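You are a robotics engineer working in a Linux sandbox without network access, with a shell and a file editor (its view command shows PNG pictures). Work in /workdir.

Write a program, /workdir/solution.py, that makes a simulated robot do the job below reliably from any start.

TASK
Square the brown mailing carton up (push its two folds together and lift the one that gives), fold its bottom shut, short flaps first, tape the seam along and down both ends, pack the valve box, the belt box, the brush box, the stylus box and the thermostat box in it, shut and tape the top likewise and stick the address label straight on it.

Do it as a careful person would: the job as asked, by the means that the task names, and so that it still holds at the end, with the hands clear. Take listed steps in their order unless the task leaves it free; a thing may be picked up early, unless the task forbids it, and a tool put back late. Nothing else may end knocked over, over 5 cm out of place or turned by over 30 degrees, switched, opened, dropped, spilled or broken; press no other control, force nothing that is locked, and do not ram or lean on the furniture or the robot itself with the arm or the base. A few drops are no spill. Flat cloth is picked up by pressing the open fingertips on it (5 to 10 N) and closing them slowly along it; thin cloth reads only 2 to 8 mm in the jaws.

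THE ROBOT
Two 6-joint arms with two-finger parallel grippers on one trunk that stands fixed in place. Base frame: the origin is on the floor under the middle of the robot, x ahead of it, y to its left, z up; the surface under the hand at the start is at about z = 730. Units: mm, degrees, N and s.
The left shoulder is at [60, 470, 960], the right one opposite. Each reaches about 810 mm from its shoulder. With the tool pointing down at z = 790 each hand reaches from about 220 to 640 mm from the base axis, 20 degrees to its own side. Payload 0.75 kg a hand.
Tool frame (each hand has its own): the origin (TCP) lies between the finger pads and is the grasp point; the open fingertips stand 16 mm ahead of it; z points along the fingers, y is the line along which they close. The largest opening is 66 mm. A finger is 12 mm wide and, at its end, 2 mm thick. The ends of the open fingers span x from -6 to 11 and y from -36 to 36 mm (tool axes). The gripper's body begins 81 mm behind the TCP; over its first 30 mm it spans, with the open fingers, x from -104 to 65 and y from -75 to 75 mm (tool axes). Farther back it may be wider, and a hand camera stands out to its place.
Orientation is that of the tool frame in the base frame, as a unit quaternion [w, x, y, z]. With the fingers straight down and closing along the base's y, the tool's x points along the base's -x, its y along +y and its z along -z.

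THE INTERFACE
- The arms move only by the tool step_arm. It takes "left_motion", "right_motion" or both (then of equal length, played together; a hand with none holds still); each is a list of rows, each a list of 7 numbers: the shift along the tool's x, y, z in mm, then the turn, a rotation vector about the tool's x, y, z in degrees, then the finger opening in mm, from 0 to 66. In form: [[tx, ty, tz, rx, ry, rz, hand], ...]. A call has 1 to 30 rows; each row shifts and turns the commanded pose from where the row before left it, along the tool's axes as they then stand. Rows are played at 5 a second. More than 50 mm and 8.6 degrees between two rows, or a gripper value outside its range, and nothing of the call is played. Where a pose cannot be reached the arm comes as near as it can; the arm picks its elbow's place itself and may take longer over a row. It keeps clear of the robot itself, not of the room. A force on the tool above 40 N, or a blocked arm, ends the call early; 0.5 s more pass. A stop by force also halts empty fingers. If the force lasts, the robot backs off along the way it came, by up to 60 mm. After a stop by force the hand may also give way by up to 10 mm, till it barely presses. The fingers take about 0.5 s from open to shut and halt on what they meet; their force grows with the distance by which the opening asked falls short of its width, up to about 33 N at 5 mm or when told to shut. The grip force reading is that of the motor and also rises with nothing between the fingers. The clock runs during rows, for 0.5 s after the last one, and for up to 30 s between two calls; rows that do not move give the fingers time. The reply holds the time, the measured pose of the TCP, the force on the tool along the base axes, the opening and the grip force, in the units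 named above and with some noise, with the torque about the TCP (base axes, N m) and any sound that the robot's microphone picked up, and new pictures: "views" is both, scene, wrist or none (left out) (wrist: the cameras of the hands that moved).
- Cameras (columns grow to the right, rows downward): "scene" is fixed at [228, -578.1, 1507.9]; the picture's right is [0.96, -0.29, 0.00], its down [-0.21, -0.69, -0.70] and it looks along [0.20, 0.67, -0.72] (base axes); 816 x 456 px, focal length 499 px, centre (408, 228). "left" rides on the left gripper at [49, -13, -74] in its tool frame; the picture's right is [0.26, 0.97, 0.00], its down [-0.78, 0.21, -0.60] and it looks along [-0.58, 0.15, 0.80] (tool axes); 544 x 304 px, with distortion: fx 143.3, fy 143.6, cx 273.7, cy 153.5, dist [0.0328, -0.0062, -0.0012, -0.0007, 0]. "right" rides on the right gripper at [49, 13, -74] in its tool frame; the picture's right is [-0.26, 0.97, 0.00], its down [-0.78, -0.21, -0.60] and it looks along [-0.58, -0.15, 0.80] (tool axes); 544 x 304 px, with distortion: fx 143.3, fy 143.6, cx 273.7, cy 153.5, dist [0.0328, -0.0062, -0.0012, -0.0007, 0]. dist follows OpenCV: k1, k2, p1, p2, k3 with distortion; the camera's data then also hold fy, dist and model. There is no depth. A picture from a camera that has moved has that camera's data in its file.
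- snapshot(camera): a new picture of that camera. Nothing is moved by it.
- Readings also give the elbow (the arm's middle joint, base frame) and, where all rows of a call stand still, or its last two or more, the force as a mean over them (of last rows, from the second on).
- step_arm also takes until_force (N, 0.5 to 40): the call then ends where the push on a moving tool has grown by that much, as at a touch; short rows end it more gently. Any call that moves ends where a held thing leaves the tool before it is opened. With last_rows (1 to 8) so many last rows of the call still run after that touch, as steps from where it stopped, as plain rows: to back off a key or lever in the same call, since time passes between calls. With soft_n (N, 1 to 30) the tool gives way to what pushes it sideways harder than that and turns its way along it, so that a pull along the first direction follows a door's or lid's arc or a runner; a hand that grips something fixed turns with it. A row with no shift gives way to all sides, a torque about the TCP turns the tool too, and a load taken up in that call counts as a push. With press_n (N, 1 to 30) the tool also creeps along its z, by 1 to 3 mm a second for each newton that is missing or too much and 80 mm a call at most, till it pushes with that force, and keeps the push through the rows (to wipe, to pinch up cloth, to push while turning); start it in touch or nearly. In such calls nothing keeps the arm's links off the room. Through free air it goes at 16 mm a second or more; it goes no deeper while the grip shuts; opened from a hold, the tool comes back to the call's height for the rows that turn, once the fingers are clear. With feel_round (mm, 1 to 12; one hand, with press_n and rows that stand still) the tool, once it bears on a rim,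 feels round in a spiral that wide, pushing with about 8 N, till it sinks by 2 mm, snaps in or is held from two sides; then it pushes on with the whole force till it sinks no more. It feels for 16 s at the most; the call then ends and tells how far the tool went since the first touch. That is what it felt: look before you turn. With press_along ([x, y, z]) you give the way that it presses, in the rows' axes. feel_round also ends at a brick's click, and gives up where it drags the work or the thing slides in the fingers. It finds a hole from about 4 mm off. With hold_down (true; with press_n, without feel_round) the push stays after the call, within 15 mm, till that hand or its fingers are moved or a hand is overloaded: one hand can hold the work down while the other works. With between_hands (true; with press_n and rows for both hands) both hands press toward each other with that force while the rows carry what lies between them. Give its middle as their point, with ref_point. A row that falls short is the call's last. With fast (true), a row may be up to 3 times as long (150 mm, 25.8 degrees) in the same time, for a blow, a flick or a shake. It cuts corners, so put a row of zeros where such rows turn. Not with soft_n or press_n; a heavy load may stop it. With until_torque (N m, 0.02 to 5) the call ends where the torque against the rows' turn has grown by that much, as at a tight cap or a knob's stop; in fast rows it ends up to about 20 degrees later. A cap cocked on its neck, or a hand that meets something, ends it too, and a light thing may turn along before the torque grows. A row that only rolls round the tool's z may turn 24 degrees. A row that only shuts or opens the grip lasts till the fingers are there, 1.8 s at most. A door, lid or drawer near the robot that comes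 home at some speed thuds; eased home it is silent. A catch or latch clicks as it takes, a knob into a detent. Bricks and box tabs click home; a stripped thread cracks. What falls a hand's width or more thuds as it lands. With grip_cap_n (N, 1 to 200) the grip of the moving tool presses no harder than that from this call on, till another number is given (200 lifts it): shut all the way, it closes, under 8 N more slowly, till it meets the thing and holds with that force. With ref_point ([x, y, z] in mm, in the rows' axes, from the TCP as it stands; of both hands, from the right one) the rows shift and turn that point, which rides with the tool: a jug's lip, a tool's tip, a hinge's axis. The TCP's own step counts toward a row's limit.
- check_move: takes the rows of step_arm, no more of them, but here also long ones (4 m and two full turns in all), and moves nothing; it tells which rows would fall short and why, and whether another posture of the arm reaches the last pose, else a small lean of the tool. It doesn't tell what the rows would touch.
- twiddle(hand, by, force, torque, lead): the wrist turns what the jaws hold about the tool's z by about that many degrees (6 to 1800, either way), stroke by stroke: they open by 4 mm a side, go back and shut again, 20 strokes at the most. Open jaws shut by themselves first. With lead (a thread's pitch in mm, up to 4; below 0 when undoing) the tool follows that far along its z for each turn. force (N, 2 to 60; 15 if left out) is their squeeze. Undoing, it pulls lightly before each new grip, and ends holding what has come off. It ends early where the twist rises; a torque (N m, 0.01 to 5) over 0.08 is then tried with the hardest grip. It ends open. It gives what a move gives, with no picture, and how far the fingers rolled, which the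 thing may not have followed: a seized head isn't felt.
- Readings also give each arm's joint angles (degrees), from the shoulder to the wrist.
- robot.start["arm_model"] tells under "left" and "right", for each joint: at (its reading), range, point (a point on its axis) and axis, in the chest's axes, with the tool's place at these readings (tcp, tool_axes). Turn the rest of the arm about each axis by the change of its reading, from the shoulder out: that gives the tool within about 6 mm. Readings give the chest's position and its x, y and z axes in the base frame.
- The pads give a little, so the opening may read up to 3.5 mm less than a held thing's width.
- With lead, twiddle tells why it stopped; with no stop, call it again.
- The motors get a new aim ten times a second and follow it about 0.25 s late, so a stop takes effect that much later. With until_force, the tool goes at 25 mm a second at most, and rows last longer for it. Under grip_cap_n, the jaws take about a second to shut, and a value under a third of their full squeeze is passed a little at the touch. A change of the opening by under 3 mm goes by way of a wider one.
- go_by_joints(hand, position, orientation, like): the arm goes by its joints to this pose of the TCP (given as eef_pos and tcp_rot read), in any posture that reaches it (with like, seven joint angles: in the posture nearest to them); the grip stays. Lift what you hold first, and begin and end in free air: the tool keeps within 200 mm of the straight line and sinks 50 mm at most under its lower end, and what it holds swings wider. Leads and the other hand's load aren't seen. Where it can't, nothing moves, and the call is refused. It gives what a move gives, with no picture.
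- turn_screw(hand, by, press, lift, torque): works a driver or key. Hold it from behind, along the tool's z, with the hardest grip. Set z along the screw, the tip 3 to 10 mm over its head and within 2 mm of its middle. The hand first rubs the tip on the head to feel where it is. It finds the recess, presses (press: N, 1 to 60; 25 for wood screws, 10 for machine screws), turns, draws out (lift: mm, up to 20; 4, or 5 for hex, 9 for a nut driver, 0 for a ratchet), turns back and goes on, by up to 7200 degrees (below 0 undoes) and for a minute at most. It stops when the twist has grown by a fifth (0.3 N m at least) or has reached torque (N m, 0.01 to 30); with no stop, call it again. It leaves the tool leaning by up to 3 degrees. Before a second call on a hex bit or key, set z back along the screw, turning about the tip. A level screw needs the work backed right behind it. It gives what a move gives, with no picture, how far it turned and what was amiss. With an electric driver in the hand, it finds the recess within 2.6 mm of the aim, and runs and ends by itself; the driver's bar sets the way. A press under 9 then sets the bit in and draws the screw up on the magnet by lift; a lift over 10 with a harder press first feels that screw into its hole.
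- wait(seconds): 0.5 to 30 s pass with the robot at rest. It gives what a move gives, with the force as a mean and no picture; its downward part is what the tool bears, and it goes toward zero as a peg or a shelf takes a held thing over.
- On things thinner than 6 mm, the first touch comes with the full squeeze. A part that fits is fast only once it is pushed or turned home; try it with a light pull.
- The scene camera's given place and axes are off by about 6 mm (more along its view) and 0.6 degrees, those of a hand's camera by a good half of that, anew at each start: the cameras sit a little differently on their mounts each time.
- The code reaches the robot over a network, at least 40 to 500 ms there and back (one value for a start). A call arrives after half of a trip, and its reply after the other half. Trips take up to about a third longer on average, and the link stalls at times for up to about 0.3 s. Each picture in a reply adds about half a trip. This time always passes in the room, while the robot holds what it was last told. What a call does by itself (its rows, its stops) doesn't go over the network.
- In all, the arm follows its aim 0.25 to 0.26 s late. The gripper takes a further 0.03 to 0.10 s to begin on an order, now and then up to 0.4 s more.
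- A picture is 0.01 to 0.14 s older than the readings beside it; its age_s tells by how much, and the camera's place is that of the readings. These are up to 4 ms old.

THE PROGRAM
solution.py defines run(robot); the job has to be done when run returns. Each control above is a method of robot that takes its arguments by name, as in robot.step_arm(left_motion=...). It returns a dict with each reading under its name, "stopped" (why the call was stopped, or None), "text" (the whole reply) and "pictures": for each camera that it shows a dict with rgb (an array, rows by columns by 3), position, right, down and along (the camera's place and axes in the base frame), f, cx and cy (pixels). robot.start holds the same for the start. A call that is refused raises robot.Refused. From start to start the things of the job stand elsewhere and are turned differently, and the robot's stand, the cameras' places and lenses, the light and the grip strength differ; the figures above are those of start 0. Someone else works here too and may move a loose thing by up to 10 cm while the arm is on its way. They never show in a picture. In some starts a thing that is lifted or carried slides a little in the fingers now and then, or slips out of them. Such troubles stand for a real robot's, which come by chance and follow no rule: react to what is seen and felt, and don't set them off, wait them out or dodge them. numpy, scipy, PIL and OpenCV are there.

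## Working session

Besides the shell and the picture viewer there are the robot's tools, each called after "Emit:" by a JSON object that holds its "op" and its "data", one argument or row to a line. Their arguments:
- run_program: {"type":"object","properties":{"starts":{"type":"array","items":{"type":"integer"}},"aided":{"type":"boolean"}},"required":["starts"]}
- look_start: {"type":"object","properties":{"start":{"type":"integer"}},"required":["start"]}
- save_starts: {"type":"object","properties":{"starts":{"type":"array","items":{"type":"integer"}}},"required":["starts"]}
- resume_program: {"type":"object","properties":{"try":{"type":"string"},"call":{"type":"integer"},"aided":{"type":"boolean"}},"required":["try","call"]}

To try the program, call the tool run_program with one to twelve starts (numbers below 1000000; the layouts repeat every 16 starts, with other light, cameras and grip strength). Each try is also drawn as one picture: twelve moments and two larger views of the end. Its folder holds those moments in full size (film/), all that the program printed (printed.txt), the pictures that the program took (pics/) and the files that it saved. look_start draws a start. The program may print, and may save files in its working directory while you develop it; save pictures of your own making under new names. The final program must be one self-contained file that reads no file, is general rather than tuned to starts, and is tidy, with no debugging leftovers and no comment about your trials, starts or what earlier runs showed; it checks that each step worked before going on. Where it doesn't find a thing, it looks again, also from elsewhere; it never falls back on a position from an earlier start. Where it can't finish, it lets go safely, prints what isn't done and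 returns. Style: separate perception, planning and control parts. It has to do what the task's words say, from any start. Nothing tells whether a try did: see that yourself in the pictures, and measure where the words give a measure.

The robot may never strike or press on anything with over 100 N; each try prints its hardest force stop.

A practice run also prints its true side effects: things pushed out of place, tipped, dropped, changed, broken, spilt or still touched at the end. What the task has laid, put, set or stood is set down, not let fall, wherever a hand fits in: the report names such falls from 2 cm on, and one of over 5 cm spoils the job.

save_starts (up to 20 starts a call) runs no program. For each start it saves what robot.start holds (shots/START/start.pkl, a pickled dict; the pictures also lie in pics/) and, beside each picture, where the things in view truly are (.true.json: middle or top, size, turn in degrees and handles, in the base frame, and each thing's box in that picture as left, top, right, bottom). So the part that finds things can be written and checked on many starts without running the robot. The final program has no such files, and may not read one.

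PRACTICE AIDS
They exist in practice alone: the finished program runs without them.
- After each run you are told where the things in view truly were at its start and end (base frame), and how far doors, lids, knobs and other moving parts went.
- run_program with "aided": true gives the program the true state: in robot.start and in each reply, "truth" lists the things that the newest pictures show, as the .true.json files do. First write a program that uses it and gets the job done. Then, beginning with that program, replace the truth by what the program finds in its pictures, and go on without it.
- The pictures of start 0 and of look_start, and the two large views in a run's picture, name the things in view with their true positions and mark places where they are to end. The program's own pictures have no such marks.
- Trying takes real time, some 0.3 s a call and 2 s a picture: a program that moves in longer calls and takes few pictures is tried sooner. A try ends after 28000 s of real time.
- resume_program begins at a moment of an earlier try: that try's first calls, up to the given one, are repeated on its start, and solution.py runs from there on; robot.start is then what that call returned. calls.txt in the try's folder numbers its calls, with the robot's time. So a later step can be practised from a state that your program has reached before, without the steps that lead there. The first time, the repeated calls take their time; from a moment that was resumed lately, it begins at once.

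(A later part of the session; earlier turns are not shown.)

```bash
cd /workdir; cat src/d1_layout.py; sed -n 1,330p src/d2_moves.py
```

```text
# ======================================================================================
# Planning, part 1: where on the table the carton is worked on
# ======================================================================================

def ring(us, vs, z):
    """Points about 25 mm apart round a level rectangle."""
    along, across = (np.linspace(*ends, 2 + int(ends[1] - ends[0]) // 25) for ends in (us, vs))
    return np.vstack([block(along, vs, [z]), block(us, across, [z])])


class Station:
    """What a part of the job asks of the carton's place, in the carton's frame: the points that carton and hands
    sweep, those that need the table under them, and the places that the wrists must reach."""

    def __init__(self, x, y, yaw, swept, resting, wrists):
        self.wish, self.swept, self.resting, self.wrists = Place((x, y, TABLE_Z), yaw), np.vstack(swept), resting, wrists


SQUARING = Station(380, -80, -90,
                   [ring((-215, 190), (-131, 131), 0), ring((-302, -190), (-31, 31), 18), ring((-345, -190), (-75, 75), 55),
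                    ring((190, 225), (-31, 31), 5), ring((190, 309), (-50, 50), 58), ring((190, 327), (-75, 75), 90)],
                   block((-190, 190), (-85, 85), [0]), [('right', (-30, 0, 310))])
PACKING = Station(360, 55, -76,
                  [ring((-150, 140), (-90, 90), 0), ring((-200, 113), (-90, 90), 30), ring((113, 285), (-109, -43), 40),
                   ring((113, 333), (-112, 57), 65), ring((-293, 250), (-50, 50), 72), ring((-113, 113), (-152, 152), 95)],
                  block((-60, 60), (-70, 70), [0]),
                  [('right', (99, -58, 440)), ('left', (6, 0, 400)), ('left', (-149, 175, 400))])
TAPING = Station(385, -30, -57,
                 [ring((-125, 125), (-90, 90), 0), ring((-165, 165), (-35, 35), 55), ring((165, 260), (-35, 35), 92),
                  ring((-281, -165), (-25, 25), 70), ring((-240, 230), (-50, 50), 92)],
                 np.vstack([block((-113, 113), [0], [0]), block((-60, 60), (-80, 80), [0])]),
                 [('right', (-257, -193, 280)), ('left', (-125, 191, 380)), ('right', (262, 0, 320))])


def distance(points, place, low, high):
    """How far points lie outside a block; negative inside it."""
    beyond = np.maximum(low - place.local(points), place.local(points) - high)
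    return np.linalg.norm(np.maximum(beyond, 0), axis=-1) + np.minimum(beyond.max(-1), 0)


GRIPPER = np.vstack([block((-6, 11), (-35, 0, 35), [16]), block((-15, 15), (-75, 0, 75), (-111, -81)),
                     block((-104, -60), (-21, 21), (-128, -92)), block([65], (-25, 25), (-111, -66)),
                     block((-28, 28), (-28, 28), (-140, -190, -235))])


class Room:
    """The table and what stands on it: `things` maps shapes to places, `carton` is the block that the carton fills."""

    def __init__(self, things):
        self.things, self.carton = things, None
        self.carried = {hand: np.zeros((0, 3)) for hand in SIDE}

    def blocks(self):
        things = self.things
        return [(Place(TABLE_Z * Z, 0), (-400, -700, -100), (175, 700, 103)),       # the robot's stand
                (things[TABLE], (415, -820, -50), (700, -200, 60)),                 # the cluttered back of the table
                (things[TABLE], (490, -820, -50), (700, -390, 290)),
                (things[TABLE], (208, 3, -50), (700, 110, 900)),                    # the partition at its left end
                (things[LABEL], (-36, -60, -120), (86, 60, 3)), (things[LABEL], (-57, -38, -20), (0, 38, 3)),
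                (things[GUN], (-14, -62, -50), (153, 63, 56)), (things[GUN], (-157, -29, -50), (0, -6, 44)),
                (things[BOARD], (-100, -150, -50), (100, 150, 9)),
                *((things[shape], vec(*BOXES[name]) * (-0.5, -0.5, -1), vec(*BOXES[name]) * (0.5, 0.5, 1))
                  for name, shape in BOX_SHAPES.items() if shape in things)]

    def strain(self, station, origins, yaw):
        """For an array of origins: by how much the station lacks room, table and reach there."""
        def spread(points):
            return origins[:, None] + np.asarray(points, float) @ rz(yaw).T

        swept = spread(station.swept)
        lacks = [20 - distance(swept, *solid).min(1) for solid in self.blocks()]
        lacks.append(-self.things[TABLE].local(spread(station.resting))[..., 0].min(1))
        lacks += [0.6 * (np.linalg.norm(spread([wrist])[:, 0] - shoulder(hand), axis=1) - 545) for hand, wrist in station.wrists]
        return np.linalg.norm(np.maximum(lacks, 0), axis=0)

    def choose(self, station):
        """The place near the wished one that suits the station best."""
        wish = best = station.wish
        for step in (24, 8, 3):
            span = np.arange(-3, 4) * step
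            origins, options = best.origin + block(span, span, [0]), []
            for turned in best.yaw + span / 6:
                cost = (self.strain(station, origins, turned) ** 2 + (np.linalg.norm(origins - wish.origin, axis=1) / 10) ** 2
                        + ((turned - wish.yaw) / 1.5) ** 2)
                options.append((cost.min(), Place(origins[cost.argmin()], turned)))
            best = min(options, key=lambda option: option[0])[1]
        return best

    def shortfall(self, station, place, best):
        """By how much the place is worse than the best one."""
        here, there = (self.strain(station, p.origin[None], p.yaw)[0] for p in (place, best))
        return here - there

    def detour(self, flat, goal):
        """The place by way of which the flat carton slides to the goal with the least rubbing on other things."""
        def cost(via):
            path = [a.toward(b, share) for a, b in ((flat, via), (via, goal)) for share in np.linspace(0.1, 1, 8)]
            points = np.array([place.origin + ring((-190, 190), (-131, 131), 4) @ place.R.T for place in path])
            rubbing = sum((np.maximum(10 - distance(points, *solid).min(1), 0) ** 2).sum() for solid in self.blocks())
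            return rubbing + flat.gap(via) + via.gap(goal)

        middle = flat.toward(goal, 0.5)
        return min((Place(middle.origin + shift, flat.toward(goal, share).yaw)
                    for shift in block((0, -25, -50, 20), (0, 25, 50, 80, -25), [0]) for share in (0.5, 0.1, 1)), key=cost)

    def gap(self, points):
        solids = self.blocks() + ([self.carton] if self.carton else [])
        return min(points[:, 2].min() - TABLE_Z, *(distance(points, *solid).min() for solid in solids))

    def leeway(self, moving, **joints):
        """How near the moving arms come to anything, the other arm included, in this posture."""
        clouds = {}
        for hand, q in joints.items():
            points, _, tcp, R = chain(hand, q)
            forearm = np.linspace(points[2], points[3], 5) - 30 * Z
            clouds[hand] = np.vstack([tcp + np.vstack([GRIPPER, self.carried[hand]]) @ R.T, forearm])
        return min(self.gap(np.vstack([clouds[hand] for hand in moving])),
                   np.linalg.norm(clouds['left'][:, None] - clouds['right'], axis=2).min() - 15)

    def route(self, starts, goals):
        """The legs of a swing that keeps clear: straight if that will do, else with the arms raised on the way."""
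        def raised(joints, by):
            pitch = vec(0, 1, 0, 0, 0, 0)
            return {hand: np.maximum(joints[hand] - by * pitch, JOINT_LOW + 20 * pitch) for hand in goals}

        def apart(a, b):
            return min(np.linalg.norm(forward(hand, a[hand])[0] - forward(hand, b[hand])[0]) for hand in goals)

        def postures_between(a, b):
            count = 3 + int(max(np.abs(b[hand] - a[hand]).max() for hand in goals) / 8)
            return [{**starts, **{hand: between(a[hand], b[hand], share) for hand in goals}} for share in np.linspace(0, 1, count)]

        def spare(joints):
            """The leeway beyond what is asked, which grows with the distance from the swing's ends."""
            return self.leeway(goals, **joints) - min(42, *(leeway + 0.25 * apart(joints, end) for end, leeway in ends))

        ends, options = [(end, self.leeway(goals, **end)) for end in (starts, {**starts, **goals})], []
        for first, last in (0, 0), (12, 0), (0, 12), (15, 15), (30, 10), (10, 30), (30, 30), (45, 45):
            legs = [raised(starts, first)] * (first > 0) + [raised(goals, last)] * (last > 0) + [goals]
            options.append((min(spare(joints) for a, b in zip([starts] + legs, legs) for joints in postures_between(a, b)), legs))
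            if options[-1][0] >= -5:
                break
        return max(options, key=lambda option: option[0])[1]
# ======================================================================================
# Planning, part 2: the steps of the job, as way points in the frames of the things
# ======================================================================================

HANDS = {'left': -1, 'right': 1}        # the end of the carton at which each hand works
PARK = {'left': vec(-20, -25, 95, 0, 80, 0), 'right': vec(-15, -25, 95, 0, 80, 0)}

# Where each box goes in the carton (u, v), how far along it the fingers hold it, and the pitch that fits the hand in.
SLOTS = {'valve': (-50, 36, 20, 96), 'belt': (54, 32, 18, 98), 'brush': (-60, -36, 16, 101),
         'stylus': (64, -36, 12, 105), 'thermostat': (5, -36, 0, 79)}

TIP_EDGE = vec(-6, 0, 16)
GUN_TO_TOOL = pointing(0, 90, 180)
GUN_GRIP, GUN_ROLLER, GUN_RIM, GUN_MASS = vec(-42, -17.5, 20), vec(141, -48, 29), vec(141, -48, 0), vec(25, 0, 29)
GUN_NEAREST = 290       # x of the grasp, as read, below which the gripper's body would meet the robot's stand
GUN_READY = vec(0, -15, 113, 0, -18, 0)
GUN_BULK = np.vstack([drum(38, 11, 52, (4, 54))[::3], block((-157, 153), (-60, -6), (4, 54))])
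LABEL_SPOT = (4, -41, 1.5)                              # on the near top flap, beside the seam
HANGING_LABEL = block((-20, 0, 20), [-20], (70, 85))    # points of the pinched label's lower half, in the tool's frame


def pinch_height(size):
    return size[2] - min(size[2] - 9, 18)


def ease(hand, way):
    """How far, in degrees, the arm stays from its stops and from being straight at this way point."""
    return max((min(q[4], q[2] - 35, *(JOINT_HIGH - q), *(q - JOINT_LOW)) for q in postures(hand, way.tcp, way.R)), default=-99)


class Moves:
    """The hands' motions for each step, given where the things are."""

    def __init__(self, body, room, see_held_gun):
        self.body, self.room, self.see_held_gun = body, room, see_held_gun
        self.gun_from = None        # while the gun is held: the place from which it was lifted
        self.gun_grip = GUN_GRIP    # the point of its handle that lies between the fingers
        self.box_from = None        # while a box is held: the grasp in which it was found
        self.box_lost = self.label_held = False

    def travel(self, grip=None, **goals):
        for leg in self.room.route({hand: arm.q for hand, arm in self.body.arms.items()}, goals):
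            self.body.swing(grip, **leg)

    def carrying(self, hand, mass=0.0, centre=np.zeros(3), points=np.zeros((0, 3))):
        self.body.arms[hand].load, self.room.carried[hand] = (mass, centre), points

    def approach(self, grip=None, wrist_up=(), **ways):
        """Swings to way points in free air; the hands named in `wrist_up` bend their wrists the other way."""
        goals = {}
        for hand, way in ways.items():
            found = [q for q in postures(hand, way.tcp, way.R) if (q[4] < 0) == (hand in wrist_up)]
            if not found:
                raise Trouble(f'the {hand} hand cannot reach {way.p.round()}')
            goals[hand] = self.body.arms[hand].within_stops(found[0])
        self.travel(grip, **goals)

    def park(self, *hands):
        self.travel(**{hand: PARK[hand] for hand in hands or HANDS})

    def withdraw(self):
        """After a mishap: both hands go back along their fingers and up, and start afresh from there."""
        for hand in HANDS:
            for back, up in (12, 8), (0, 50), (0, 50), (0, 50), (0, 50), (0, 50):
                now = self.body.aim(hand)
                if (now.tcp + np.vstack([FINGERTIP, self.room.carried[hand]]) @ now.R.T)[:, 2].min() < TABLE_Z + 290:
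                    try:
                        self.body.move(**{hand: now.moved(up * Z - back * now.R[:, 2])}, speed=20)
                    except Trouble:
                        continue
            self.body.anchor(hand)

    def let_go(self):
        """After a mishap: frees the hands, and puts back what they still hold."""
        body = self.body
        self.withdraw()
        self.box_lost |= self.box_from is not None and body.width('left') <= 15
        for _ in range(3):
            try:
                if self.gun_from and body.width('right') > 15:
                    self.park('left')
                    self.put_gun_back()
                if self.box_from and body.width('left') > 15:
                    self.put_box_back()
                break
            except Trouble:
                self.withdraw()
        self.gun_from = self.box_from = None
        self.carrying('left')
        self.carrying('right')

    def give_up(self):
        """Leaves a label that is still in the fingers on its feeder, and clears the hands."""
        try:
            if self.label_held:
                feeder = self.room.things[LABEL].way((-43, 0, 8), pointing(0, 20, 90))
                self.approach(right=feeder.moved(120 * Z))
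                self.body.move(right=[feeder, feeder.moved(grip=20)], speed=10, still=2)
                self.body.move(right=[feeder.moved(-40 * feeder.R[:, 2]), feeder.moved(120 * Z - 40 * feeder.R[:, 2])], speed=10)
            self.park()
        except Trouble:
            self.withdraw()

    def both(self, make, *specs, hands=HANDS, **options):
        self.body.move(**{hand: [make(HANDS[hand], *spec) for spec in specs] for hand in hands}, **options)

    def enter(self, make, *spec, hands=HANDS, wrist_up=()):
        self.approach(make(1, *spec).grip, wrist_up, **{hand: make(HANDS[hand], *spec) for hand in hands})

    def gaze(self, aside=0, distance=260, pitch=58, **targets):
        """Points the hand cameras, fingers shut, at these points: from the shoulders' side, or from `aside` of it."""
        ways = {}
        for hand, target in targets.items():
            yaw = bearing(target - shoulder(hand)) - SIDE[hand] * aside
            options = (pointing(yaw, pitch + more) for more in (0, -10, 10, -20, 20, 30))
            ways[hand] = max((Way(target - distance * R[:, 2], R) for R in options), key=lambda way: min(ease(hand, way), 12))
        self.approach(0, **ways)
        self.body.wait(0.5)

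    # ---- the flat carton; its frame is in its middle and its folds lie 190 mm to either side ----

    def slide_flat(self, flat, goal, last_look):
        """Presses on the flat carton with both hands and draws it over the table."""
        def finger(end, place, z, push=0.0, drag=NO_FORCE):
            way = place.way((100 * end - 30, 0, z + rise[end]), pointing(90 + 90 * end, 66), 0)
            return way.moved(push=drag - push * Z)

        goal = flat.toward(goal, 1 + 6 / max(flat.gap(goal), 6))      # the soft arms leave it a little short
        via, rise = self.room.detour(flat, goal), {-1: 0.0, 1: 0.0}
        self.enter(finger, flat, 150)
        self.both(finger, (flat, 35))
        self.body.settle('left', 'right', within=3)
        last_look()
        self.both(finger, (flat, 14), (flat, 11, 4.5), speed=8)
        self.mark('press')
        rise = {end: np.clip(self.body.lag(hand)[2], -4, 8) - 2 for hand, end in HANDS.items()}
        for start, end in (flat, via), (via, goal):
            drag = 3.5 * (end.origin - start.origin) / max(start.gap(end), 15)
            self.both(finger, (start, 11, 4.5, drag), (end, 11, 4.5, drag), (end, 11, 4.5, drag), speed=10, turn=3)
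        self.mark('slid')
        self.both(finger, (goal, 11, 4.5), (goal, 16), speed=10)
        self.both(finger, (goal, 150))

    def square_up(self, flat, opened, last_look):
        """The left hand backs the left fold, the right one pushes and lifts the right fold, from the angle
        to which it has `opened`. It takes it well past upright, since the creases spring back."""
        def backstop(u, z, pitch, push=NO_FORCE):
            return flat.way((u, 0, z), pointing(0, pitch), 60, push, TIP_EDGE)

        def pusher(u, z, pitch, push=NO_FORCE):
            return flat.way((u, 0, z + rise), pointing(180, pitch), 60, push, TIP_EDGE)

        def backing(angle, force):
            pitch = np.interp(angle, (25, 90), (75, 45))
            return backstop(-194, 12 * cos_sin(pitch)[0], pitch, vec(0.36 * force, 0, -5))

        def raising(angle, push=NO_FORCE):
            c, s = cos_sin(angle)
            return pusher(18 + 162 * c, 4 + 160 * s, np.interp(angle, (20, 70), (65, 55)), push)

        def bending(angle, pitch, down=0.0):
            """The flat ends of the fingers bear on the upper fold, and hold it by friction."""
            c, s = cos_sin(angle)
            return pusher(18 + 162 * c, 4 + 163.5 * s, pitch, -down * Z)

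        body, rise = self.body, 0.0
        if opened:
            self.approach(60, left=backing(opened, 0).moved(190 * Z), right=raising(opened - 15).moved(110 * Z))
            body.move(left=backing(opened, 0), right=raising(opened - 15), speed=12)
        else:
            self.approach(60, left=backstop(-200, 170, 75), right=pusher(210, 170, 65))
            body.move(left=backstop(-200, 22, 75), right=pusher(210, 22, 65))
            body.settle('left', 'right')
            last_look()
            body.move(left=backstop(-193, 3, 75, -5 * Z), right=pusher(210, 7, 65, -4 * Z), speed=5)
            rise = np.clip(flat.local(body.where('right', TIP_EDGE).p)[2] - 6, -4, 7)      # the table's height, as felt
            self.mark(f'felt {rise:.1f}')
            body.move(right=[pusher(210, 8.5, 65), pusher(198, 8, 65)], speed=5)
            rise -= body.lag('right')[2]
            body.move(right=pusher(181, 8, 65), speed=5)
            fold = np.clip(flat.local(body.where('right', TIP_EDGE).p)[0], 178, 194) - 2
            self.mark('touch')
            buckling = (8, 10, 1), (8, 16, 0.5), (16, 16, 0), (22, 20, 0)
            body.move(left=[backing(0, f) for _, f, _ in buckling],
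                      right=[pusher(fold, z, 65, vec(-f, 0, -down)) for z, f, down in buckling], speed=4)
            self.mark('lift')
            if body.lag('right') @ flat.R[:, 0] < -22:
                raise Trouble('the fingers have slipped off the fold')
        arc = [(angle, f) for angle, f in ((12, 20), (25, 14), (40, 8), (60, 4), (80, 2), (92, 2)) if angle > opened]
        body.move(left=[backing(*step) for step in arc], right=[raising(angle, -f * X) for angle, f in arc], speed=8, turn=4)
        body.move(right=[bending(95, 55), bending(96, 58, 3.5), bending(97, 75, 6)], turn=4)
        self.mark('up')
        body.move(left=[backstop(-225, 40, 50), backstop(-290, 230, 50)])
        body.move(right=[bending(101, 75, 7), bending(113, 75, 7)], speed=8)
        self.mark('over')
        if body.lag('right')[2] < -7:
            raise Trouble('the fingers have slipped off the upper fold')
        body.move(right=[bending(126, 72, 5.5), bending(140, 68, 4)], speed=8)
        body.wait(6)
        self.mark('bent')
        body.move(right=[bending(125, 64), raising(105), raising(85), raising(65)], speed=10)
        body.move(right=pusher(160, 260, 58), speed=20)

    # ---- carrying the carton between both hands ----

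    @staticmethod
    def clasp(spot, spins):
        """Way points of both hands' open fingertips on a spot of the end walls."""
        def make(end, centre, yaw, roll, tilts, gap, squeeze):
            G, R = rz(yaw) @ rx(roll), pointing(90 + 90 * end, 0, spins[end > 0]) @ ry(tilts[end > 0])
            return Way(centre + G @ (spot + end * (113.5 + gap) * X), G @ R, 60, squeeze * (0.06 * Z - end * G[:, 0]), FINGERTIP)
        return make

    def stand_on_head(self, tube, goal):
        """Lifts the lying tube by its end walls and stands it on its top flaps."""
        hands = self.clasp(vec(0, -12, 10), (45, -45))
        start, end = tube.origin + 83.5 * Z, goal.origin + 131.5 * Z
        middle = vec(*(start + end)[:2] / 2, 905)
        tilts, squeeze = (25, 25), 8
        self.enter(hands, start + 130 * Z, tube.yaw, 0, tilts, 45, 0, wrist_up=HANDS)
        self.both(hands, (start, tube.yaw, 0, tilts, 25, 0))
        self.body.settle('left', 'right', within=3)
        self.both(hands, (start, tube.yaw, 0, tilts, 0, 0), (start, tube.yaw, 0, tilts, 0, squeeze), speed=6)
        self.mark('clasp')
        self.both(hands, (start + 50 * Z, tube.yaw, 0, tilts, 0, squeeze),
                  (middle, (tube.yaw + goal.yaw) / 2, -45, tilts, 0, squeeze),
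                  (end + 30 * Z, goal.yaw, -90, tilts, 0, squeeze), speed=15, turn=5)
        self.mark('rolled')
        self.both(hands, (end - 2 * Z, goal.yaw, -90, tilts, 0, squeeze), speed=5)
        self.both(hands, (end - 2 * Z, goal.yaw, -90, tilts, 0, 0), (end, goal.yaw, -90, tilts, 25, 0), speed=8)
        self.both(hands, (end + 130 * Z, goal.yaw, -90, tilts, 35, 0))

    def turn_over(self, carton, goal):
        """Lifts the carton off its top flaps and sets it down on its taped bottom."""
        hands = self.clasp(vec(0, 0, -10), (0, 180))
        start, end = carton.origin + 131.5 * Z, goal.origin + 52.5 * Z
        middle = vec(*(start + end)[:2] / 2, 950)
        low, level, steep, squeeze = (15, -35), (0, 0), (-48, 42), 12
        self.enter(hands, start + 80 * Z, carton.yaw, 0, (5, -30), 30, 0, wrist_up=['left'])
        self.both(hands, (start, carton.yaw, 0, low, 22, 0))
        self.body.settle('left', 'right', within=3)
        self.both(hands, (start, carton.yaw, 0, low, 0, 0), (start, carton.yaw, 0, low, 0, squeeze), speed=6)
        self.both(hands, (start + 30 * Z, carton.yaw, 0, (10, -30), 0, squeeze),
                  *((middle, goal.yaw, roll, level, 0, squeeze) for roll in (0, 90, 180)),
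                  (end + 25 * Z, goal.yaw, 180, steep, 0, squeeze), speed=15, turn=5)
        self.both(hands, (end - 2 * Z, goal.yaw, 180, steep, 0, squeeze), speed=5)
        self.both(hands, (end - 2 * Z, goal.yaw, 180, steep, 0, 0), (end, goal.yaw, 180, steep, 30, 0), speed=8)
        self.both(hands, (end + 150 * Z, goal.yaw, 180, steep, 45, 0))

    def carry(self, carton, goal, loaded):
        """Moves the standing carton by its end walls: the empty one just clear of the table, the loaded one sliding."""
        hands = self.clasp(vec(0, 20 * loaded, 0), (0, 0))
        height, lift, pitches, squeeze = (70, 0, (39, 54), 10) if loaded else (140, 12, (22, 48), 11)
        start, end = carton.origin + height * Z, goal.origin + height * Z
        self.enter(hands, start + 110 * Z, carton.yaw, 0, (10, 45), 35, 0, wrist_up=['left'])
        self.both(hands, (start, carton.yaw, 0, pitches, 22, 0))
        self.body.settle('left', 'right', within=3)
        self.both(hands, (start, carton.yaw, 0, pitches, 0, 0), (start, carton.yaw, 0, pitches, 0, squeeze), speed=6)
        self.both(hands, (start + lift * Z, carton.yaw, 0, pitches, 0, squeeze),
                  (end + lift * Z, goal.yaw, 0, pitches, 0, squeeze), speed=10, turn=3)
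        self.both(hands, (end - 2 * Z, goal.yaw, 0, pitches, 0, squeeze), (end - 2 * Z, goal.yaw, 0, pitches, 0, 0), speed=5)
        self.both(hands, (end, goal.yaw, 0, pitches, 15, 0), speed=8)
        self.both(hands, (end + 90 * Z, goal.yaw, 0, (10, 45), 25, 0))

    # ---- flaps; `rim` has its origin in the middle of the opening, level with the long flaps' hinges ----

    def flare_long_flaps(self, rim, angle, folded):
        """Bends both long flaps outward, which makes room for the hands between them."""
        def finger(end, v, z, push=NO_FORCE):
            u = np.interp(v, (20, 55), (22 * end, -12 - 20 * end))
            return rim.way((u, -end * v, z), pointing(90 + 90 * end, 56, 90 + 90 * end), 0, push)

        def on_flap(end, angle, push):
            c, s = cos_sin(angle)
            return finger(end, 81.5 + 60 * s - 4 * c, 60 * c + 4 * s, push * vec(0, -end * c, -s))

        if folded:
            self.enter(finger, 0, 110)
            self.body.settle('left', 'right')
            self.both(finger, (0, 25), (25, 28), (55, 48), speed=8)
        else:
            self.enter(finger, 60, 105)
            self.both(finger, (60, 60), speed=20)
        self.both(on_flap, (0, 0), (25, 2), (50, 2.5), ((50 + angle) / 2, 2.7), (angle, 2.7), speed=10)
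        self.body.wait(3)
        self.mark('flared')
        self.both(on_flap, (0.7 * angle, 0), (0.4 * angle, 0), speed=15)
        self.both(finger, (100, 110))

    def fold_short_flaps(self, rim, loaded):
        """Folds both short flaps far beyond level and holds them there, so that they spring back to about level.
        In the loaded carton the tall boxes stop the left one early."""
        def finger(end, u, z, pitch, push=NO_FORCE):
            return rim.way((end * u, 0, z), rx(12 * (end > 0)) @ pointing(90 + 90 * end, pitch, 90 + 90 * end), 8, push)

        def on_flap(end, angle, push):
            angle = min(angle, {-1: 130 if loaded else 145, 1: 154 if loaded else 158}[end])
            c, s = cos_sin(angle)
            pitch = np.interp(angle, (0, 90, 150), (60, 68, 86 if end > 0 else 78))
            return finger(end, 111.5 - 50 * s + 5 * c, -3.5 + 50 * c + 5 * s, pitch, -push * vec(end * c, 0, s))

        self.enter(finger, 145, 110, 60)
        self.both(finger, (135, 50, 60), speed=20)
        self.body.settle('left', 'right', within=3)
        self.both(on_flap, (0, 0), (30, 2.5), (60, 4), (90, 4.5), (115, 5), (140, 6), (160, 6.5), speed=9)
        self.body.wait(9)
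        self.mark('short')
        self.both(on_flap, (90, 0), (55, 0), speed=15)
        self.both(finger, (110, 115, 60))

    def fold_long_flaps(self, rim, loaded):
        """Lifts the flared long flaps and creases them shut; they spring about half way back.
        The hands take turns, and the one that waits holds the carton and the short flaps down."""
        def finger(end, v, z, push=NO_FORCE, lean=0.0):
            R = rx(lean) @ pointing(max(170, 95 - rim.yaw), 50, 180) if end > 0 else pointing(0, 55)
            return rim.way((-10 + 20 * loaded if end > 0 else -28, -end * v, z), R, 0, push)

        def on_flap(end, angle, push):
            c, s = cos_sin(angle)
            radius = np.interp(angle, (-45, 0, 45, 90), (54, 60, 64, 56))
            v, z = (87 - 81 * s, 81 * c - 81 + radius) if angle < 0 else (81.5 - radius * s + 5 * c, radius * c + 5 * s)
            return finger(end, v, z, push * vec(0, end * c, -s), np.interp(angle, (0, 60), (0, 15)))

        def across(z, down=0.0, back=0.0):
            return rim.way((-72, 26, z), pointing(0, 25), 0, vec(0, -back, -down))

        def fold(hand, **holding):
            self.enter(finger, 175, 90, hands=[hand])
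            self.both(finger, (175, 13), hands=[hand], speed=20)
            self.body.move(**{hand: [on_flap(HANDS[hand], *step) for step in arc]}, **holding, speed=11)
```

```bash
cd /workdir; sed -n 330,660p src/d2_moves.py
```

```text
            self.body.move(**{hand: [on_flap(HANDS[hand], *step) for step in arc]}, **holding, speed=11)
            self.mark('long')
            if np.linalg.norm(self.body.lag(hand)) > 30 or self.body.lag(hand)[2] < -9:
                raise Trouble('a long flap does not go down')

        arc = (-65, 0), (-45, 0), (-20, 1.5), (0, 2.5), (30, 3), (60, 3.5), (90, 4), (97, 10)
        self.approach(0, left=across(115))
        self.body.move(left=[across(35), across(-6, 4), across(-8, 15)], speed=10)
        self.mark('across')
        fold('right', left=[across(-8, 15, push * cos_sin(angle)[0]) for angle, push in arc])
        self.body.move(left=[across(30), across(115)])
        fold('left')
        self.body.wait(8)
        self.both(on_flap, (70, 0), (30, 0), speed=15)
        self.both(finger, (90, 100))

    def hold_shut(self, rim):
        """The left hand presses both long flaps down, a finger on either side of the seam."""
        def astride(z, push=0.0):
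            return rim.way((-50, 0, z), pointing(-15, 60), 66, -push * Z)

        self.approach(66, left=astride(100))
        self.body.settle('left')
        self.body.move(left=[astride(60), astride(8, 5), astride(6, 12)], speed=10)

    # ---- the boxes ----

    def check_grip(self, hand, width):
        if not -4.5 < self.body.width(hand) - width < 2.5:
            raise Trouble('it does not lie right in the fingers')

    def pick(self, name, box, size, last_look):
        """Takes a box across its width. `size` is the box's as it lies."""
        body, (along, pitch) = self.body, SLOTS[name][2:]

        def grasp(place, height=None):
            return place.way((along, 0, height or pinch_height(size)), pointing(0, pitch))

        def merit(place):
            above = grasp(place, 180)
            return min(ease('left', grasp(place)), ease('left', above), self.room.gap(above.tcp + GRIPPER @ above.R.T))

        box = max((box.shifted(0, 0, 0, turn=turn) for turn in range(0, 360, 90 if size[0] == size[1] else 180)), key=merit)
        self.approach(min(size[1] + 24, 66), left=grasp(box, 180))
        body.move(left=grasp(box, 62))
        body.settle('left')
        box = last_look(box)
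        body.move(left=[grasp(box, size[2] + 8), grasp(box)], speed=12)
        body.move(left=grasp(box).moved(grip=0), still=2)
        self.box_from = grasp(box)
        self.carrying('left', 0.1, points=block((-75, 75), (-30, 30), [45]))
        self.check_grip('left', size[1])
        body.move(left=grasp(box, 180))

    def stow(self, name, size, carton):
        """Sets the held box down in its slot."""
        body, (u, v, along, pitch) = self.body, SLOTS[name]
        slot, turn = carton.shifted(u, v, 11), rx(8 * np.sign(v)) @ rz(180 * (u > 20))

        def over(height):
            return slot.way(turn @ vec(along, 0, pinch_height(size)) + height * Z, turn @ pointing(0, pitch))

        self.approach(left=over(195))
        body.move(left=over(150))
        body.settle('left')
        body.move(left=over(30), speed=20)
        self.mark(name)
        self.check_grip('left', size[1])
        body.move(left=over(0), speed=8)
        self.box_from = None
        self.carrying('left')
        body.move(left=over(0).moved(grip=min(size[1] + 10, 66)), still=2)
        body.move(left=over(190), speed=25)

    def put_box_back(self):
        grasp = self.box_from
        self.approach(left=grasp.moved(160 * Z))
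        self.body.move(left=[grasp.moved(30 * Z), grasp], speed=12)
        self.box_from = None
        self.body.move(left=grasp.moved(grip=66), still=2)
        self.body.move(left=grasp.moved(160 * Z))

    # ---- the tape gun ----

    def on_gun(self, point, pry=0.0):
        """A point of the held gun in the tool's frame, with the hand turned by `pry` beyond the gun."""
        return (point - self.gun_grip) @ rz(pry) @ GUN_TO_TOOL

    def gun_grasp(self, gun, near=MID_POSTURE):
        """The posture and the way point of the grasp on the handle, and the gun's place once held:
        turned a little where the wrist's roll would run out."""
        for twist in sorted(range(-18, 19), key=abs):
            held = gun.shifted(*self.gun_grip, turn=twist).shifted(*-self.gun_grip)
            grasp = held.way(self.gun_grip, GUN_TO_TOOL, at=np.zeros(3))
            q = inverse('right', grasp.tcp, grasp.R, near)
            if q is not None and q[4] > 0 and abs(q[5] - self.body.arms['right'].offset[5]) < 172:
                return q, grasp, held
        raise Trouble('the tape gun is out of reach')

    def tipping(self, start, grasp, gun):
        """Steps that raise the gun's handle while its roller rests on the table, which spares the grip its weight,
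        and steps that then lift the gun."""
        q, steps = start, [(start, grasp)]
        for share, lift in [(k / 18, 0) for k in range(1, 19)] + [(1, z) for z in (4, 9, 16, 25, 45, 70, 100, 135)]:
            q = vec(*q[:3], start[3] + (86 - start[3]) * share, start[4] + (88 - start[4]) * share, start[5])
            for _ in range(8):
                points, axes, tcp, R = chain('right', q)
                rim = tcp + R @ self.on_gun(GUN_RIM)
                miss = gun.point(*GUN_RIM) - 25 * share * X + (lift + 12 * np.hypot(*R[2, :2])) * Z - rim
                q[:3] += np.degrees(np.linalg.solve(np.cross(axes[:3], rim - points[:3]).T, miss))
            steps.append((q, Way(*forward('right', q))))
        return steps[:19], steps[18:]

    @staticmethod
    def gun_swing(aloft):
        """The postures by way of which the lifted gun goes to work: on edge, so that it does not pivot in the jaws."""
        rolling = [between(vec(0, -15, 108, 90, -18, aloft[5]), GUN_READY, share) for share in (0, 0.3, 0.55, 1)]
        for q in rolling:
            q[2] -= np.degrees(np.arcsin(forward('right', q)[1][2] @ GUN_TO_TOOL[2]))
        return [aloft, vec(aloft[0], -15, 108, 90, 70, aloft[5]), *rolling]

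    def note_slide(self, length):
        """Allows for the gun's having slid out of the hand by so much more."""
        self.gun_grip = self.gun_grip - length * X
        self.carrying('right', 0.45, self.on_gun(GUN_MASS), self.on_gun(GUN_BULK))

    def check_gun(self):
        """Looks how the gun lies in the fingers. Gives how far it has sunk toward their tips; None if that is not seen."""
        self.body.wait(0.5)
        tool = self.body.where('right')
        shift = self.see_held_gun(tool.p, tool.R @ GUN_TO_TOOL.T, GUN_GRIP)
        self.mark(f'gun in hand {shift} {self.gun_grip}')
        if shift is not None:
            self.gun_grip = GUN_GRIP
            self.note_slide(shift[0])
            return -shift[2]

    def take_gun(self, gun, last_look):
        body, self.gun_grip = self.body, GUN_GRIP
        grasp = self.gun_grasp(gun)[1]
        self.approach(45, right=grasp.moved(130 * Z))
        body.move(right=grasp.moved(60 * Z))
        body.settle('right')
        start, grasp, held = self.gun_grasp(last_look(), body.arms['right'].q)
        body.move(right=[grasp.moved(38 * Z), grasp], speed=12)
        body.move(right=grasp.moved(grip=0), still=2)
        if not 19 < body.width('right') < 27:
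            body.move(right=grasp.moved(grip=45), still=2)
            raise Trouble('the handle does not lie right in the fingers')
        tip, lift = self.tipping(start, grasp, held)
        self.gun_from = held
        self.carrying('right', 0.3)
        body.play({'right': tip[1:]})
        self.note_slide(0)
        body.play({'right': lift})
        for q in self.gun_swing(lift[-1][0])[1:]:
            body.swing(right=q)

    def put_gun_back(self):
        body = self.body
        body.swing(right=GUN_READY)
        self.check_gun()
        grasp_as_read = forward('right', self.gun_grasp(self.gun_from)[0] - body.arms['right'].offset)[0]
        place = Place(self.gun_from.origin + max(GUN_NEAREST - grasp_as_read[0], 0) * X, self.gun_from.yaw)
        tip, lift = self.tipping(*self.gun_grasp(place))
        for q in self.gun_swing(lift[-1][0])[-2::-1]:
            body.swing(right=q)
        body.play({'right': lift[::-1]})
        self.carrying('right', 0.3)
        try:
            body.play({'right': tip[::-1]})
        except Trouble:
            if body.where('right').tcp[2] > TABLE_Z + 45:       # else the gun as good as lies on the table
                raise
        self.gun_from = None
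        self.carrying('right')
        body.move(right=body.aim('right').moved(grip=45), still=2)
        body.move(right=body.aim('right').moved(110 * Z), speed=20)

    def tape(self, rim):
        """One strip up the right wall, along the seam and down the left wall, while the left hand holds the carton.
        On the walls the roller's load pries the jaws open; they hold more the wider they are, so the hand turns on."""
        body, sunk, sounds = self.body, self.check_gun(), []
        if sunk is None or sunk > 17:
            raise Trouble('the tape gun has slipped in the fingers')
        trim = np.zeros(4)      # corrections to the roller's u, v and z, and to the pry
        right_end, left_end = vec(0, 0, 0.2, 0.5, 1, 1), vec(1, 0, 0, 0, 0, 0)
        course = vec(13, 3, -2, -4, -12, -6) - 2 * np.clip(sunk - 4, -5, 6) * right_end

        def offside(u):
            """Makes up for the gun's giving sideways in the fingers."""
            return np.interp(u, (-126, -94, 20, 56, 96, 126), course)

        def roller(u, z, lean, down=0.0, pry=0.0):
            wall = -np.sign(u) * (pry > 0)
            pry = wall * (pry + trim[3])
            c, s = cos_sin(lean + pry)
            return rim.way(trim[:3] + (u, offside(u), z + 1.5), np.array([[s, c, 0], [0, 0, -1], [-c, s, 0]]) @ GUN_TO_TOOL,
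                           push=vec(5 * wall, 0, -down), at=self.on_gun(GUN_ROLLER, pry))

        def roll(*specs, speed=5, until=lambda u, z: True, nudge=(0, 0, 0, 0)):
            """Takes the roller through these poses, and nudges it on till it is felt to be there. Gives its height."""
            for _ in range(5):
                body.move(right=[roller(*spec) for spec in specs], speed=speed, turn=4 - 2 * (len(specs[-1]) > 4))
                sounds.append(body.reply.get('heard') or '')
                u, v, z = rim.local(body.where('right', body.aim('right').at).p) - 1.5 * Z
                self.mark(f'{tuple(map(float, specs[-1]))} {u:.0f} {v:.0f} {z:.0f} {trim} {body.width("right")} {body.reply.get("heard")} {body.force("right")} {body.twist("right"):.2f} {body.reply["right_gripper_force"]}')
                trim[1] = np.clip(trim[1] + 0.6 * (offside(specs[-1][0]) - v), -25, 25)
                if until(u, z):
                    return z
                trim[:] += nudge
                specs = specs[-1:]
            raise Trouble('the tape gun does not bear on the carton as it should')

        def stroke(twist, u, lean, heights, pries, sidestep):
            """Rolls along a wall, pressing with this torque. If no tape is heard to come off, it tries again to either side."""
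            for again in range(3):
                if again:
                    held = pries[-1] * (lean > 0)       # a leaning gun stays pried by its own weight
                    pries = np.maximum(pries, held)
                    body.move(right=roller(1.2 * u, heights[-1], lean, 0, held), speed=8)
                    course[:] += sidestep * (1, -2)[again - 1]
                    self.note_slide(6)
                    roll((1.17 * u, heights[0], lean, 0, held), speed=8)
                sounds.clear()
                for z, pry in zip(heights, pries):
                    roll((u, z, lean, 0, pry), until=lambda u, z: body.twist('right') > twist, nudge=(0, 0, 0, 3))
                trim[3] = 0
                if 'rip' in ' '.join(sounds):
                    return
            raise Trouble('no tape comes off the gun')

        def aside(z, push=0.0):
            return rim.way((-35, 58, z), pointing(-56, 42), 0, -push * Z)

        ready = roller(180, 50, -6)
        body.swing(right=inverse('right', ready.tcp, ready.R, body.arms['right'].q))
        body.move(right=roller(152, -20, -6))
        body.move(right=roller(142, -44, -3), speed=10)
        body.settle('right', within=3)
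        stroke(0.88, 126, 0, (-44, -20, 2), (6, 10, 14), -20 * right_end)
        roll((128, 2, -2), (129, 37, -3), until=lambda u, z: z > 30, nudge=(0, 0, 6, 0), speed=7)
        roll((95, 36, 2), until=lambda u, z: u < 100 and body.twist('right') < 0.25, nudge=(-5, 0, 3, 0))
        trim[[0, 2]] = 0
        if roll((94, 18, 4, 9), (60, 18, 4, 9), speed=7) < 0:
            raise Trouble('the tape gun has missed the carton')
        roll((26, 18, 2, 9), speed=8)
        body.move(left=[body.aim('left').moved(25 * Z), aside(30)], speed=15)
        body.move(left=aside(2, 14), speed=8)
        roll((-30, 18, 6, 9), speed=8)
        self.note_slide(np.clip(roll((-64, 18, 9, 9), speed=6) - 15, -12, 25))
        roll((-101, 12, 9, 9))
        roll((-102, 16, 12), (-113, 20, 30), (-131, 15, 45), (-141, -2, 50), (-139, -17, 50), speed=6,
             until=lambda u, z: u < -130 and z < -6 and body.twist('right') < 0.3, nudge=(-3, 0, -3, 0))
        trim[[0, 2]] = 0
        stroke(0.62, -126, 50, (-16, -10, -33, -50), (5, 9, 11, 13), 20 * left_end)
        course[0] = course[1]
        body.move(right=[roller(-152, -42, 42, 0, 13), roller(-165, 35, 35), roller(-100, 75, 0)], speed=12)
        body.move(left=[aside(30), aside(110)])

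    # ---- the label ----

    def take_label(self, label, last_look):
        """Pinches the end that overhangs the feeder and peels the label off. Its first axis points away from that end."""
        def tab(x, z, grip=None):
            return label.way((x - 57, 0, z), pointing(0, 20, 90), grip)

        self.approach(30, right=tab(-30, 90))
        self.body.move(right=tab(-15, 2), speed=20)
        self.body.settle('right')
        last_look()
        self.body.move(right=[tab(14, 2), tab(14, 2, 0)], speed=8, still=2)
        self.body.move(right=[tab(19, 25), tab(29, 55)], speed=4)
        self.body.move(right=tab(20, 130), speed=12)
        self.mark('peeled')
        self.label_held = True

    def lay_label(self, spot, last_look):
        """Lands the label's free end and rolls it down, so that its middle comes to `spot`."""
        body = self.body

        def pinch(u, z, grip=None):
            return spot.way((u, 0, z), pointing(180, 28, 90), grip)

        def finger(z, push=0.0):
            return spot.way((-20, 0, z), pointing(0, 50), 0, -push * Z)

        self.carrying('right', points=block((-40, 40), (-100, 100), (20, 110)))
        self.approach(right=pinch(19, 130))
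        spot = last_look(body.where('right').tcp + HANGING_LABEL @ body.where('right').R.T)
        body.move(right=pinch(19, 78), speed=12)
        body.settle('right')
        self.mark('a')
        body.move(right=pinch(19, 60), speed=3)
        self.label_held = False
        self.mark('b')
        body.move(right=[pinch(-57 + np.sqrt(98 ** 2 - z ** 2), z) for z in (50, 40, 30, 20, 10, 6)], speed=4)
        self.mark('c')
        self.approach(0, left=finger(60))
        body.move(left=[finger(15), finger(4, 8)], speed=8)
        self.mark('d')
        body.move(right=[pinch(41, 7, 6), pinch(41, 7, 6)], still=2)
        body.move(right=[pinch(72, 10), pinch(95, 40)], speed=4)
        self.carrying('right')
        self.mark('e')
        body.move(left=finger(50), right=pinch(110, 80))

    def rub_label(self, label):
        """Both hands stroke the label from its middle outward, lane by lane; their pulls on the carton cancel."""
        def finger(end, u, v, z, push=0.0):
            return label.way((end * u, v, z), pointing(90 + 90 * end, 47), 0, -push * Z)

        self.enter(finger, 60, 0, 70)
        self.both(finger, (26, 0, 20))
        self.body.settle('left', 'right')
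        for v in 0, -26, 26:
            self.both(finger, (26, v, 12), (26, v, 2, 5.5), (50, v, 2, 5.5), (50, v, 12), speed=8)
        self.both(finger, (70, 0, 80))

    def mark(self, name):
        pass

    def begin(self, at, name):
        pass
```

```bash
cd /workdir; cat src/b_control.py; ls runs/077_start71 runs/077_start71/pics | head -100; cat dev/pics.py; cat dev/solution_dev.py 2>/dev/null || cat solution_dev.py
```

```text
# ======================================================================================
# Control: true poses and wanted forces are turned into rows for the soft, sagging arms
# ======================================================================================

STIFFNESS = np.radians(vec(80, 265, 227, 38, 66, 10.4))     # N m per degree of each joint
FRICTION = vec(0.22, 0.57, 0.45, 0.17, 0.11, 0.33)          # degrees by which a joint stops short
UNCARRIED = (0.7, 0.8, 0.1)                                 # kg that sag at elbow, wrist and hand
FINGERTIP = vec(0, 0, 16)
NO_FORCE = np.zeros(3)


class Trouble(Exception):
    """A step did not come off."""


class FellShort(Trouble):
    """An arm could not follow its rows."""


class Way:
    """A way point: the tool's point `at` goes to `p` and pushes there with the force `push`."""

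    def __init__(self, p, R, grip=None, push=NO_FORCE, at=np.zeros(3)):
        self.R, self.grip, self.push, self.at = R, grip, np.asarray(push, float), at
        self.p = np.asarray(p, float)

    def point(self, at):
        return self.p + self.R @ (at - self.at)

    def toward(self, goal, share):
        start = self.point(goal.at)
        return Way(start + share * (goal.p - start), self.R @ rot(share * rotvec(self.R.T @ goal.R)),
                   goal.grip, self.push + share * (goal.push - self.push), goal.at)

    def moved(self, shift=NO_FORCE, grip=None, push=NO_FORCE):
        return Way(self.p + shift, self.R, grip, push, self.at)

    @property
    def tcp(self):
        return self.p - self.R @ self.at


class Place:
    """Where a thing stands: its origin and the way its first axis points."""

    def __init__(self, origin, yaw):
        self.origin, self.yaw, self.R = np.asarray(origin, float), float(yaw), rz(yaw)

    def point(self, *local):
        return self.origin + self.R @ vec(*local)

    def local(self, point):
        return (point - self.origin) @ self.R

    def shifted(self, *local, turn=0.0):
        return Place(self.point(*local), self.yaw + turn)

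    def toward(self, other, share):
        return Place(self.origin + share * (other.origin - self.origin), self.yaw + share * wrap(other.yaw - self.yaw))

    def gap(self, other, radius=100.0):
        """By how much a point `radius` from the origin differs, at most, between the two places."""
        return np.linalg.norm((self.origin - other.origin)[:2]) + radius * abs(np.radians(wrap(self.yaw - other.yaw)))

    def way(self, local, R, grip=None, push=NO_FORCE, at=FINGERTIP):
        return Way(self.point(*local), self.R @ R, grip, self.R @ push, at)


class Arm:
    """One arm's calibration, what it was last told, and the model of its sag and friction."""

    def __init__(self, hand):
        self.hand = hand
        self.offset = np.zeros(6)       # true joint angles less the read ones
        self.bias = np.zeros(6)         # what the sag model was seen to miss
        self.drag = np.zeros(6)         # the way in which each joint last slid
        self.load = (0.0, np.zeros(3))  # mass and centre of what the hand carries
        self.grip = 66.0
        self.q = self.aim = self.command = None

    def lead(self, q, way, drag):
        """By how much the motors must be told to go beyond q to get there and push as wanted."""
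        points, axes, tcp, R = chain(self.hand, q)
        loads = [(points[2], 9.81 * UNCARRIED[0] * Z, 2), (points[3], 9.81 * UNCARRIED[1] * Z, 3),
                 (tcp - 100 * R[:, 2], 9.81 * UNCARRIED[2] * Z, 6),
                 (tcp + R @ self.load[1], 9.81 * self.load[0] * Z, 6), (tcp + R @ way.at, way.push, 6)]
        torque = np.zeros(6)
        for place, force, joints in loads:
            torque[:joints] += (np.cross(place - points, force) * axes).sum(1)[:joints] / 1000
        return torque / STIFFNESS + drag * FRICTION + self.bias

    def rows(self, steps):
        """Rows for a list of (joint angles, way point), each with the state that it leaves."""
        q, drag, command, grip, out = self.q, self.drag, self.command, self.grip, []
        for q_next, way in steps:
            drag = np.clip(drag + (q_next - q) / 0.25, -1, 1)
            q, grip = q_next, grip if way.grip is None else float(way.grip)
            p, R = forward(self.hand, q - self.offset + self.lead(q, way, drag))
            shift, turn = command[1].T @ (p - command[0]), rotvec(command[1].T @ R)
            shift *= min(1, 49.5 / max(np.linalg.norm(shift), 1e-9))
            turn *= min(1, 8.5 / max(np.linalg.norm(turn), 1e-9))
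            command = (command[0] + command[1] @ shift, command[1] @ rot(turn))
            out.append(([float(v) for v in (*shift, *turn, grip)], (q, way, drag, command, grip)))
        return out

    def within_stops(self, q):
        return vec(*q[:5], self.offset[5] + np.clip(q[5] - self.offset[5], -173, 173))

    def solve(self, ways):
        q, steps = self.q, []
        for way in ways:
            q_next = inverse(self.hand, way.tcp, way.R, q)
            if q_next is None or np.abs(q_next - q).max() > 45:
                raise Trouble(f'the {self.hand} hand cannot reach {way.p.round()}')
            q = self.within_stops(q_next)
            steps.append((q, way))
        return steps


class Body:
    """Both arms and the link to the robot."""

    def __init__(self, robot):
        self.robot, self.reply = robot, robot.start
        self.arms = {hand: Arm(hand) for hand in SIDE}

    def joints(self, hand):
        return read_joints(self.reply, hand) + self.arms[hand].offset

    def where(self, hand, at=np.zeros(3)):
        """The measured true pose, as a way point of the tool's point `at`."""
        p, R = forward(hand, self.joints(hand))
        return Way(p + R @ at, R, at=at)

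    def aim(self, hand):
        return self.arms[hand].aim

    def lag(self, hand):
        """By how much the tool lies off its aim."""
        return self.where(hand, self.aim(hand).at).p - self.aim(hand).p

    def width(self, hand):
        return self.reply[hand + '_grip_width']

    def force(self, hand):
        return vec(*self.reply.get(hand + '_mean force', self.reply[hand + '_force']))

    def twist(self, hand):
        """The size of the torque about the tool's z, in N m, less that of the load's weight."""
        R, (mass, centre) = self.aim(hand).R, self.arms[hand].load
        return abs((self.reply[hand + '_moment'] + cross(R @ centre, 9.81e-3 * mass * Z)) @ R[:, 2])

    def anchor(self, hand, q=None):
        """Gives the arm an absolute command, so that the rows after it start from a known one."""
        arm = self.arms[hand]
        now = self.joints(hand)
        q = now if q is None else q
        arm.q, arm.aim = q, Way(*forward(hand, q))
        arm.drag, arm.bias = np.clip((q - now) / 0.25, -1, 1), np.zeros(6)
        told = q - arm.offset + arm.lead(q, arm.aim, arm.drag)
        arm.command = p, R = forward(hand, told)
        x, y, z, w = Rotation.from_matrix(R).as_quat()
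        like = np.insert(told * JOINT_SIGN[hand], 2, 0.0)
        self.reply = self.robot.go_by_joints(hand=hand, position=p.tolist(), orientation=[w, x, y, z],
                                             like=like.tolist())

    def play(self, steps, still=0, **options):
        """Plays (joint angles, way point) steps of one or both arms together."""
        count = max(len(s) for s in steps.values()) + still
        rows = {hand: self.arms[hand].rows(s + s[-1:] * (count - len(s))) for hand, s in steps.items()}
        for first in range(0, count, 30):
            part = {hand: r[first:first + 30] for hand, r in rows.items()}
            self.reply = self.robot.step_arm(**{hand + '_motion': [row for row, _ in r] for hand, r in part.items()},
                                             **options)
            for hand, r in part.items():
                arm = self.arms[hand]
                arm.q, arm.aim, arm.drag, arm.command, arm.grip = r[-1][1]
            if self.reply['stopped']:
                for hand in part:
                    arm = self.arms[hand]
                    arm.q, arm.aim, arm.command = self.joints(hand), self.where(hand), read_pose(self.reply, hand)
                raise Trouble(self.reply['stopped'])
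            if 'out of reach' in self.reply['text']:
                for hand in part:
                    self.anchor(hand)
                raise FellShort('an arm cannot follow its path')

    def move(self, speed=30.0, turn=6.0, still=0, **paths):
        """Straight moves through way points, given by hand; the two hands keep in step."""
        paths = {hand: [w] if isinstance(w, Way) else w for hand, w in paths.items()}
        last = {hand: self.arms[hand].aim for hand in paths}
        fine = {hand: [] for hand in paths}
        for goals in zip(*paths.values()):
            pairs = [(last[hand], goal) for hand, goal in zip(paths, goals)]
            count = max(int(np.ceil(max(np.linalg.norm(b.p - a.point(b.at)) / speed,
                                        np.linalg.norm(b.tcp - a.tcp) / 40,
                                        np.linalg.norm(rotvec(a.R.T @ b.R)) / turn,
                                        np.linalg.norm(b.push - a.push) / 6, 1e-3))) for a, b in pairs)
            for hand, (a, b) in zip(paths, pairs):
                fine[hand] += [a.toward(b, (i + 1) / count) for i in range(count)]
                last[hand] = b
        self.play({hand: self.arms[hand].solve(ways) for hand, ways in fine.items()}, still)

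    def swing(self, grip=None, **goals):
        """Moves in free air, straight in the joints, to joint angles given by hand."""
        count = 1
        while True:
            steps = {}
            for hand, goal in goals.items():
                path = [between(self.arms[hand].q, goal, i / count) for i in range(count + 1)]
                steps[hand] = [(q, Way(*forward(hand, q), grip)) for q in path]
            excess = max(max(np.linalg.norm(b.p - a.p) / 42, np.linalg.norm(rotvec(a.R.T @ b.R)) / 7.5,
                             np.abs(qb - qa).max() / 12)
                         for s in steps.values() for (qa, a), (qb, b) in zip(s, s[1:]))
            if excess <= 1:
                break
            count = max(count + 1, int(count * excess))
        try:
            self.play({hand: s[1:] for hand, s in steps.items()})
        except FellShort:
            for hand, goal in goals.items():
                self.anchor(hand, goal)

    def wait(self, seconds):
        self.reply = self.robot.wait(seconds=seconds)

    def settle(self, *hands, within=1.5, tries=2):
        """In free air: takes out what the arms are seen to lie off their aims."""
        for _ in range(tries):
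            off = [hand for hand in hands if np.linalg.norm(self.lag(hand)) > within]
            if not off:
                return
            for hand in off:
                arm = self.arms[hand]
                miss = arm.q - self.joints(hand)
                miss[np.abs(miss) < 0.07] = 0
                arm.bias = np.clip(arm.bias + miss, -4, 4)
                arm.drag = np.where(miss * arm.drag < 0, 0.8 * np.sign(miss), arm.drag)
            self.play({hand: [(self.arms[hand].q, self.aim(hand))] for hand in off})
runs/077_start71:
calls.txt
film
film.png
pics
printed.txt
solution.py

runs/077_start71/pics:
000_left.json
000_left.png
000_right.json
000_right.png
000_scene.json
000_scene.png
007_left.json
007_left.png
008_right.json
008_right.png
012_left.json
012_left.png
013_right.json
013_right.png
017_left.json
017_left.png
018_right.json
018_right.png
023_left.json
023_left.png
024_right.json
024_right.png
028_left.json
028_left.png
029_right.json
029_right.png
033_left.json
033_left.png
034_right.json
034_right.png
038_left.json
038_left.png
039_right.json
039_right.png
041_scene.json
041_scene.png
048_left.json
048_left.png
049_right.json
049_right.png
054_left.json
054_left.png
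055_right.json
055_right.png
065_left.json
065_left.png
066_right.json
066_right.png
072_left.json
072_left.png
073_right.json
073_right.png
094_left.json
094_left.png
095_right.json
095_right.png
110_left.json
110_left.png
111_right.json
111_right.png
124_left.json
124_left.png
125_right.json
125_right.png
137_left.json
137_left.png
138_right.json
138_right.png
156_left.json
156_left.png
157_right.json
157_right.png
172_left.json
172_left.png
173_right.json
173_right.png
180_right.json
180_right.png
183_right.json
183_right.png
187_right.json
187_right.png
192_right.json
192_right.png
204_right.json
204_right.png
234_right.json
234_right.png
247_left.json
247_left.png
248_right.json
"""pics.py scale cols RUN:n[,n..] ... : raw pictures from logs; n may carry a crop x0,y0,x1,y1 after @"""
import sys,glob,pickle,cv2,numpy as np; sys.path.insert(0,'/workdir/dev')
s=float(sys.argv[1]); cols=int(sys.argv[2]); ims=[]
for a in sys.argv[3:]:
    a,*crop=a.split('@'); run,ns=a.split(':'); L={r['n']:r for r in pickle.load(open(glob.glob(f'/workdir/runs/{run}/log.pkl')[0],'rb'))}
    for n in map(int,ns.split(',')):
        for c,p in L[n].get('pictures',{}).items():
            i=p['rgb'][...,::-1]
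            if crop: x0,y0,x1,y1=map(int,crop[0].split(',')); i=i[y0:y1,x0:x1]
            i=cv2.resize(i,None,fx=s,fy=s,interpolation=cv2.INTER_CUBIC if s>1 else cv2.INTER_AREA); cv2.putText(i,f'{run[-7:]} {n} {c}',(2,12),0,.45,(0,255,255),1); ims.append(i)
h=max(i.shape[0] for i in ims); w=max(i.shape[1] for i in ims); ims=[np.pad(i,((0,h-i.shape[0]),(0,w-i.shape[1]),(0,0))) for i in ims]
while len(ims)%cols: ims.append(ims[0]*0)
cv2.imwrite('/workdir/viz/m.png',np.vstack([np.hstack(ims[i:i+cols]) for i in range(0,len(ims),cols)]))
import sys; sys.path.insert(0,'/workdir/dev')
from full import *
run=runner(pics=(),patience=5)
```

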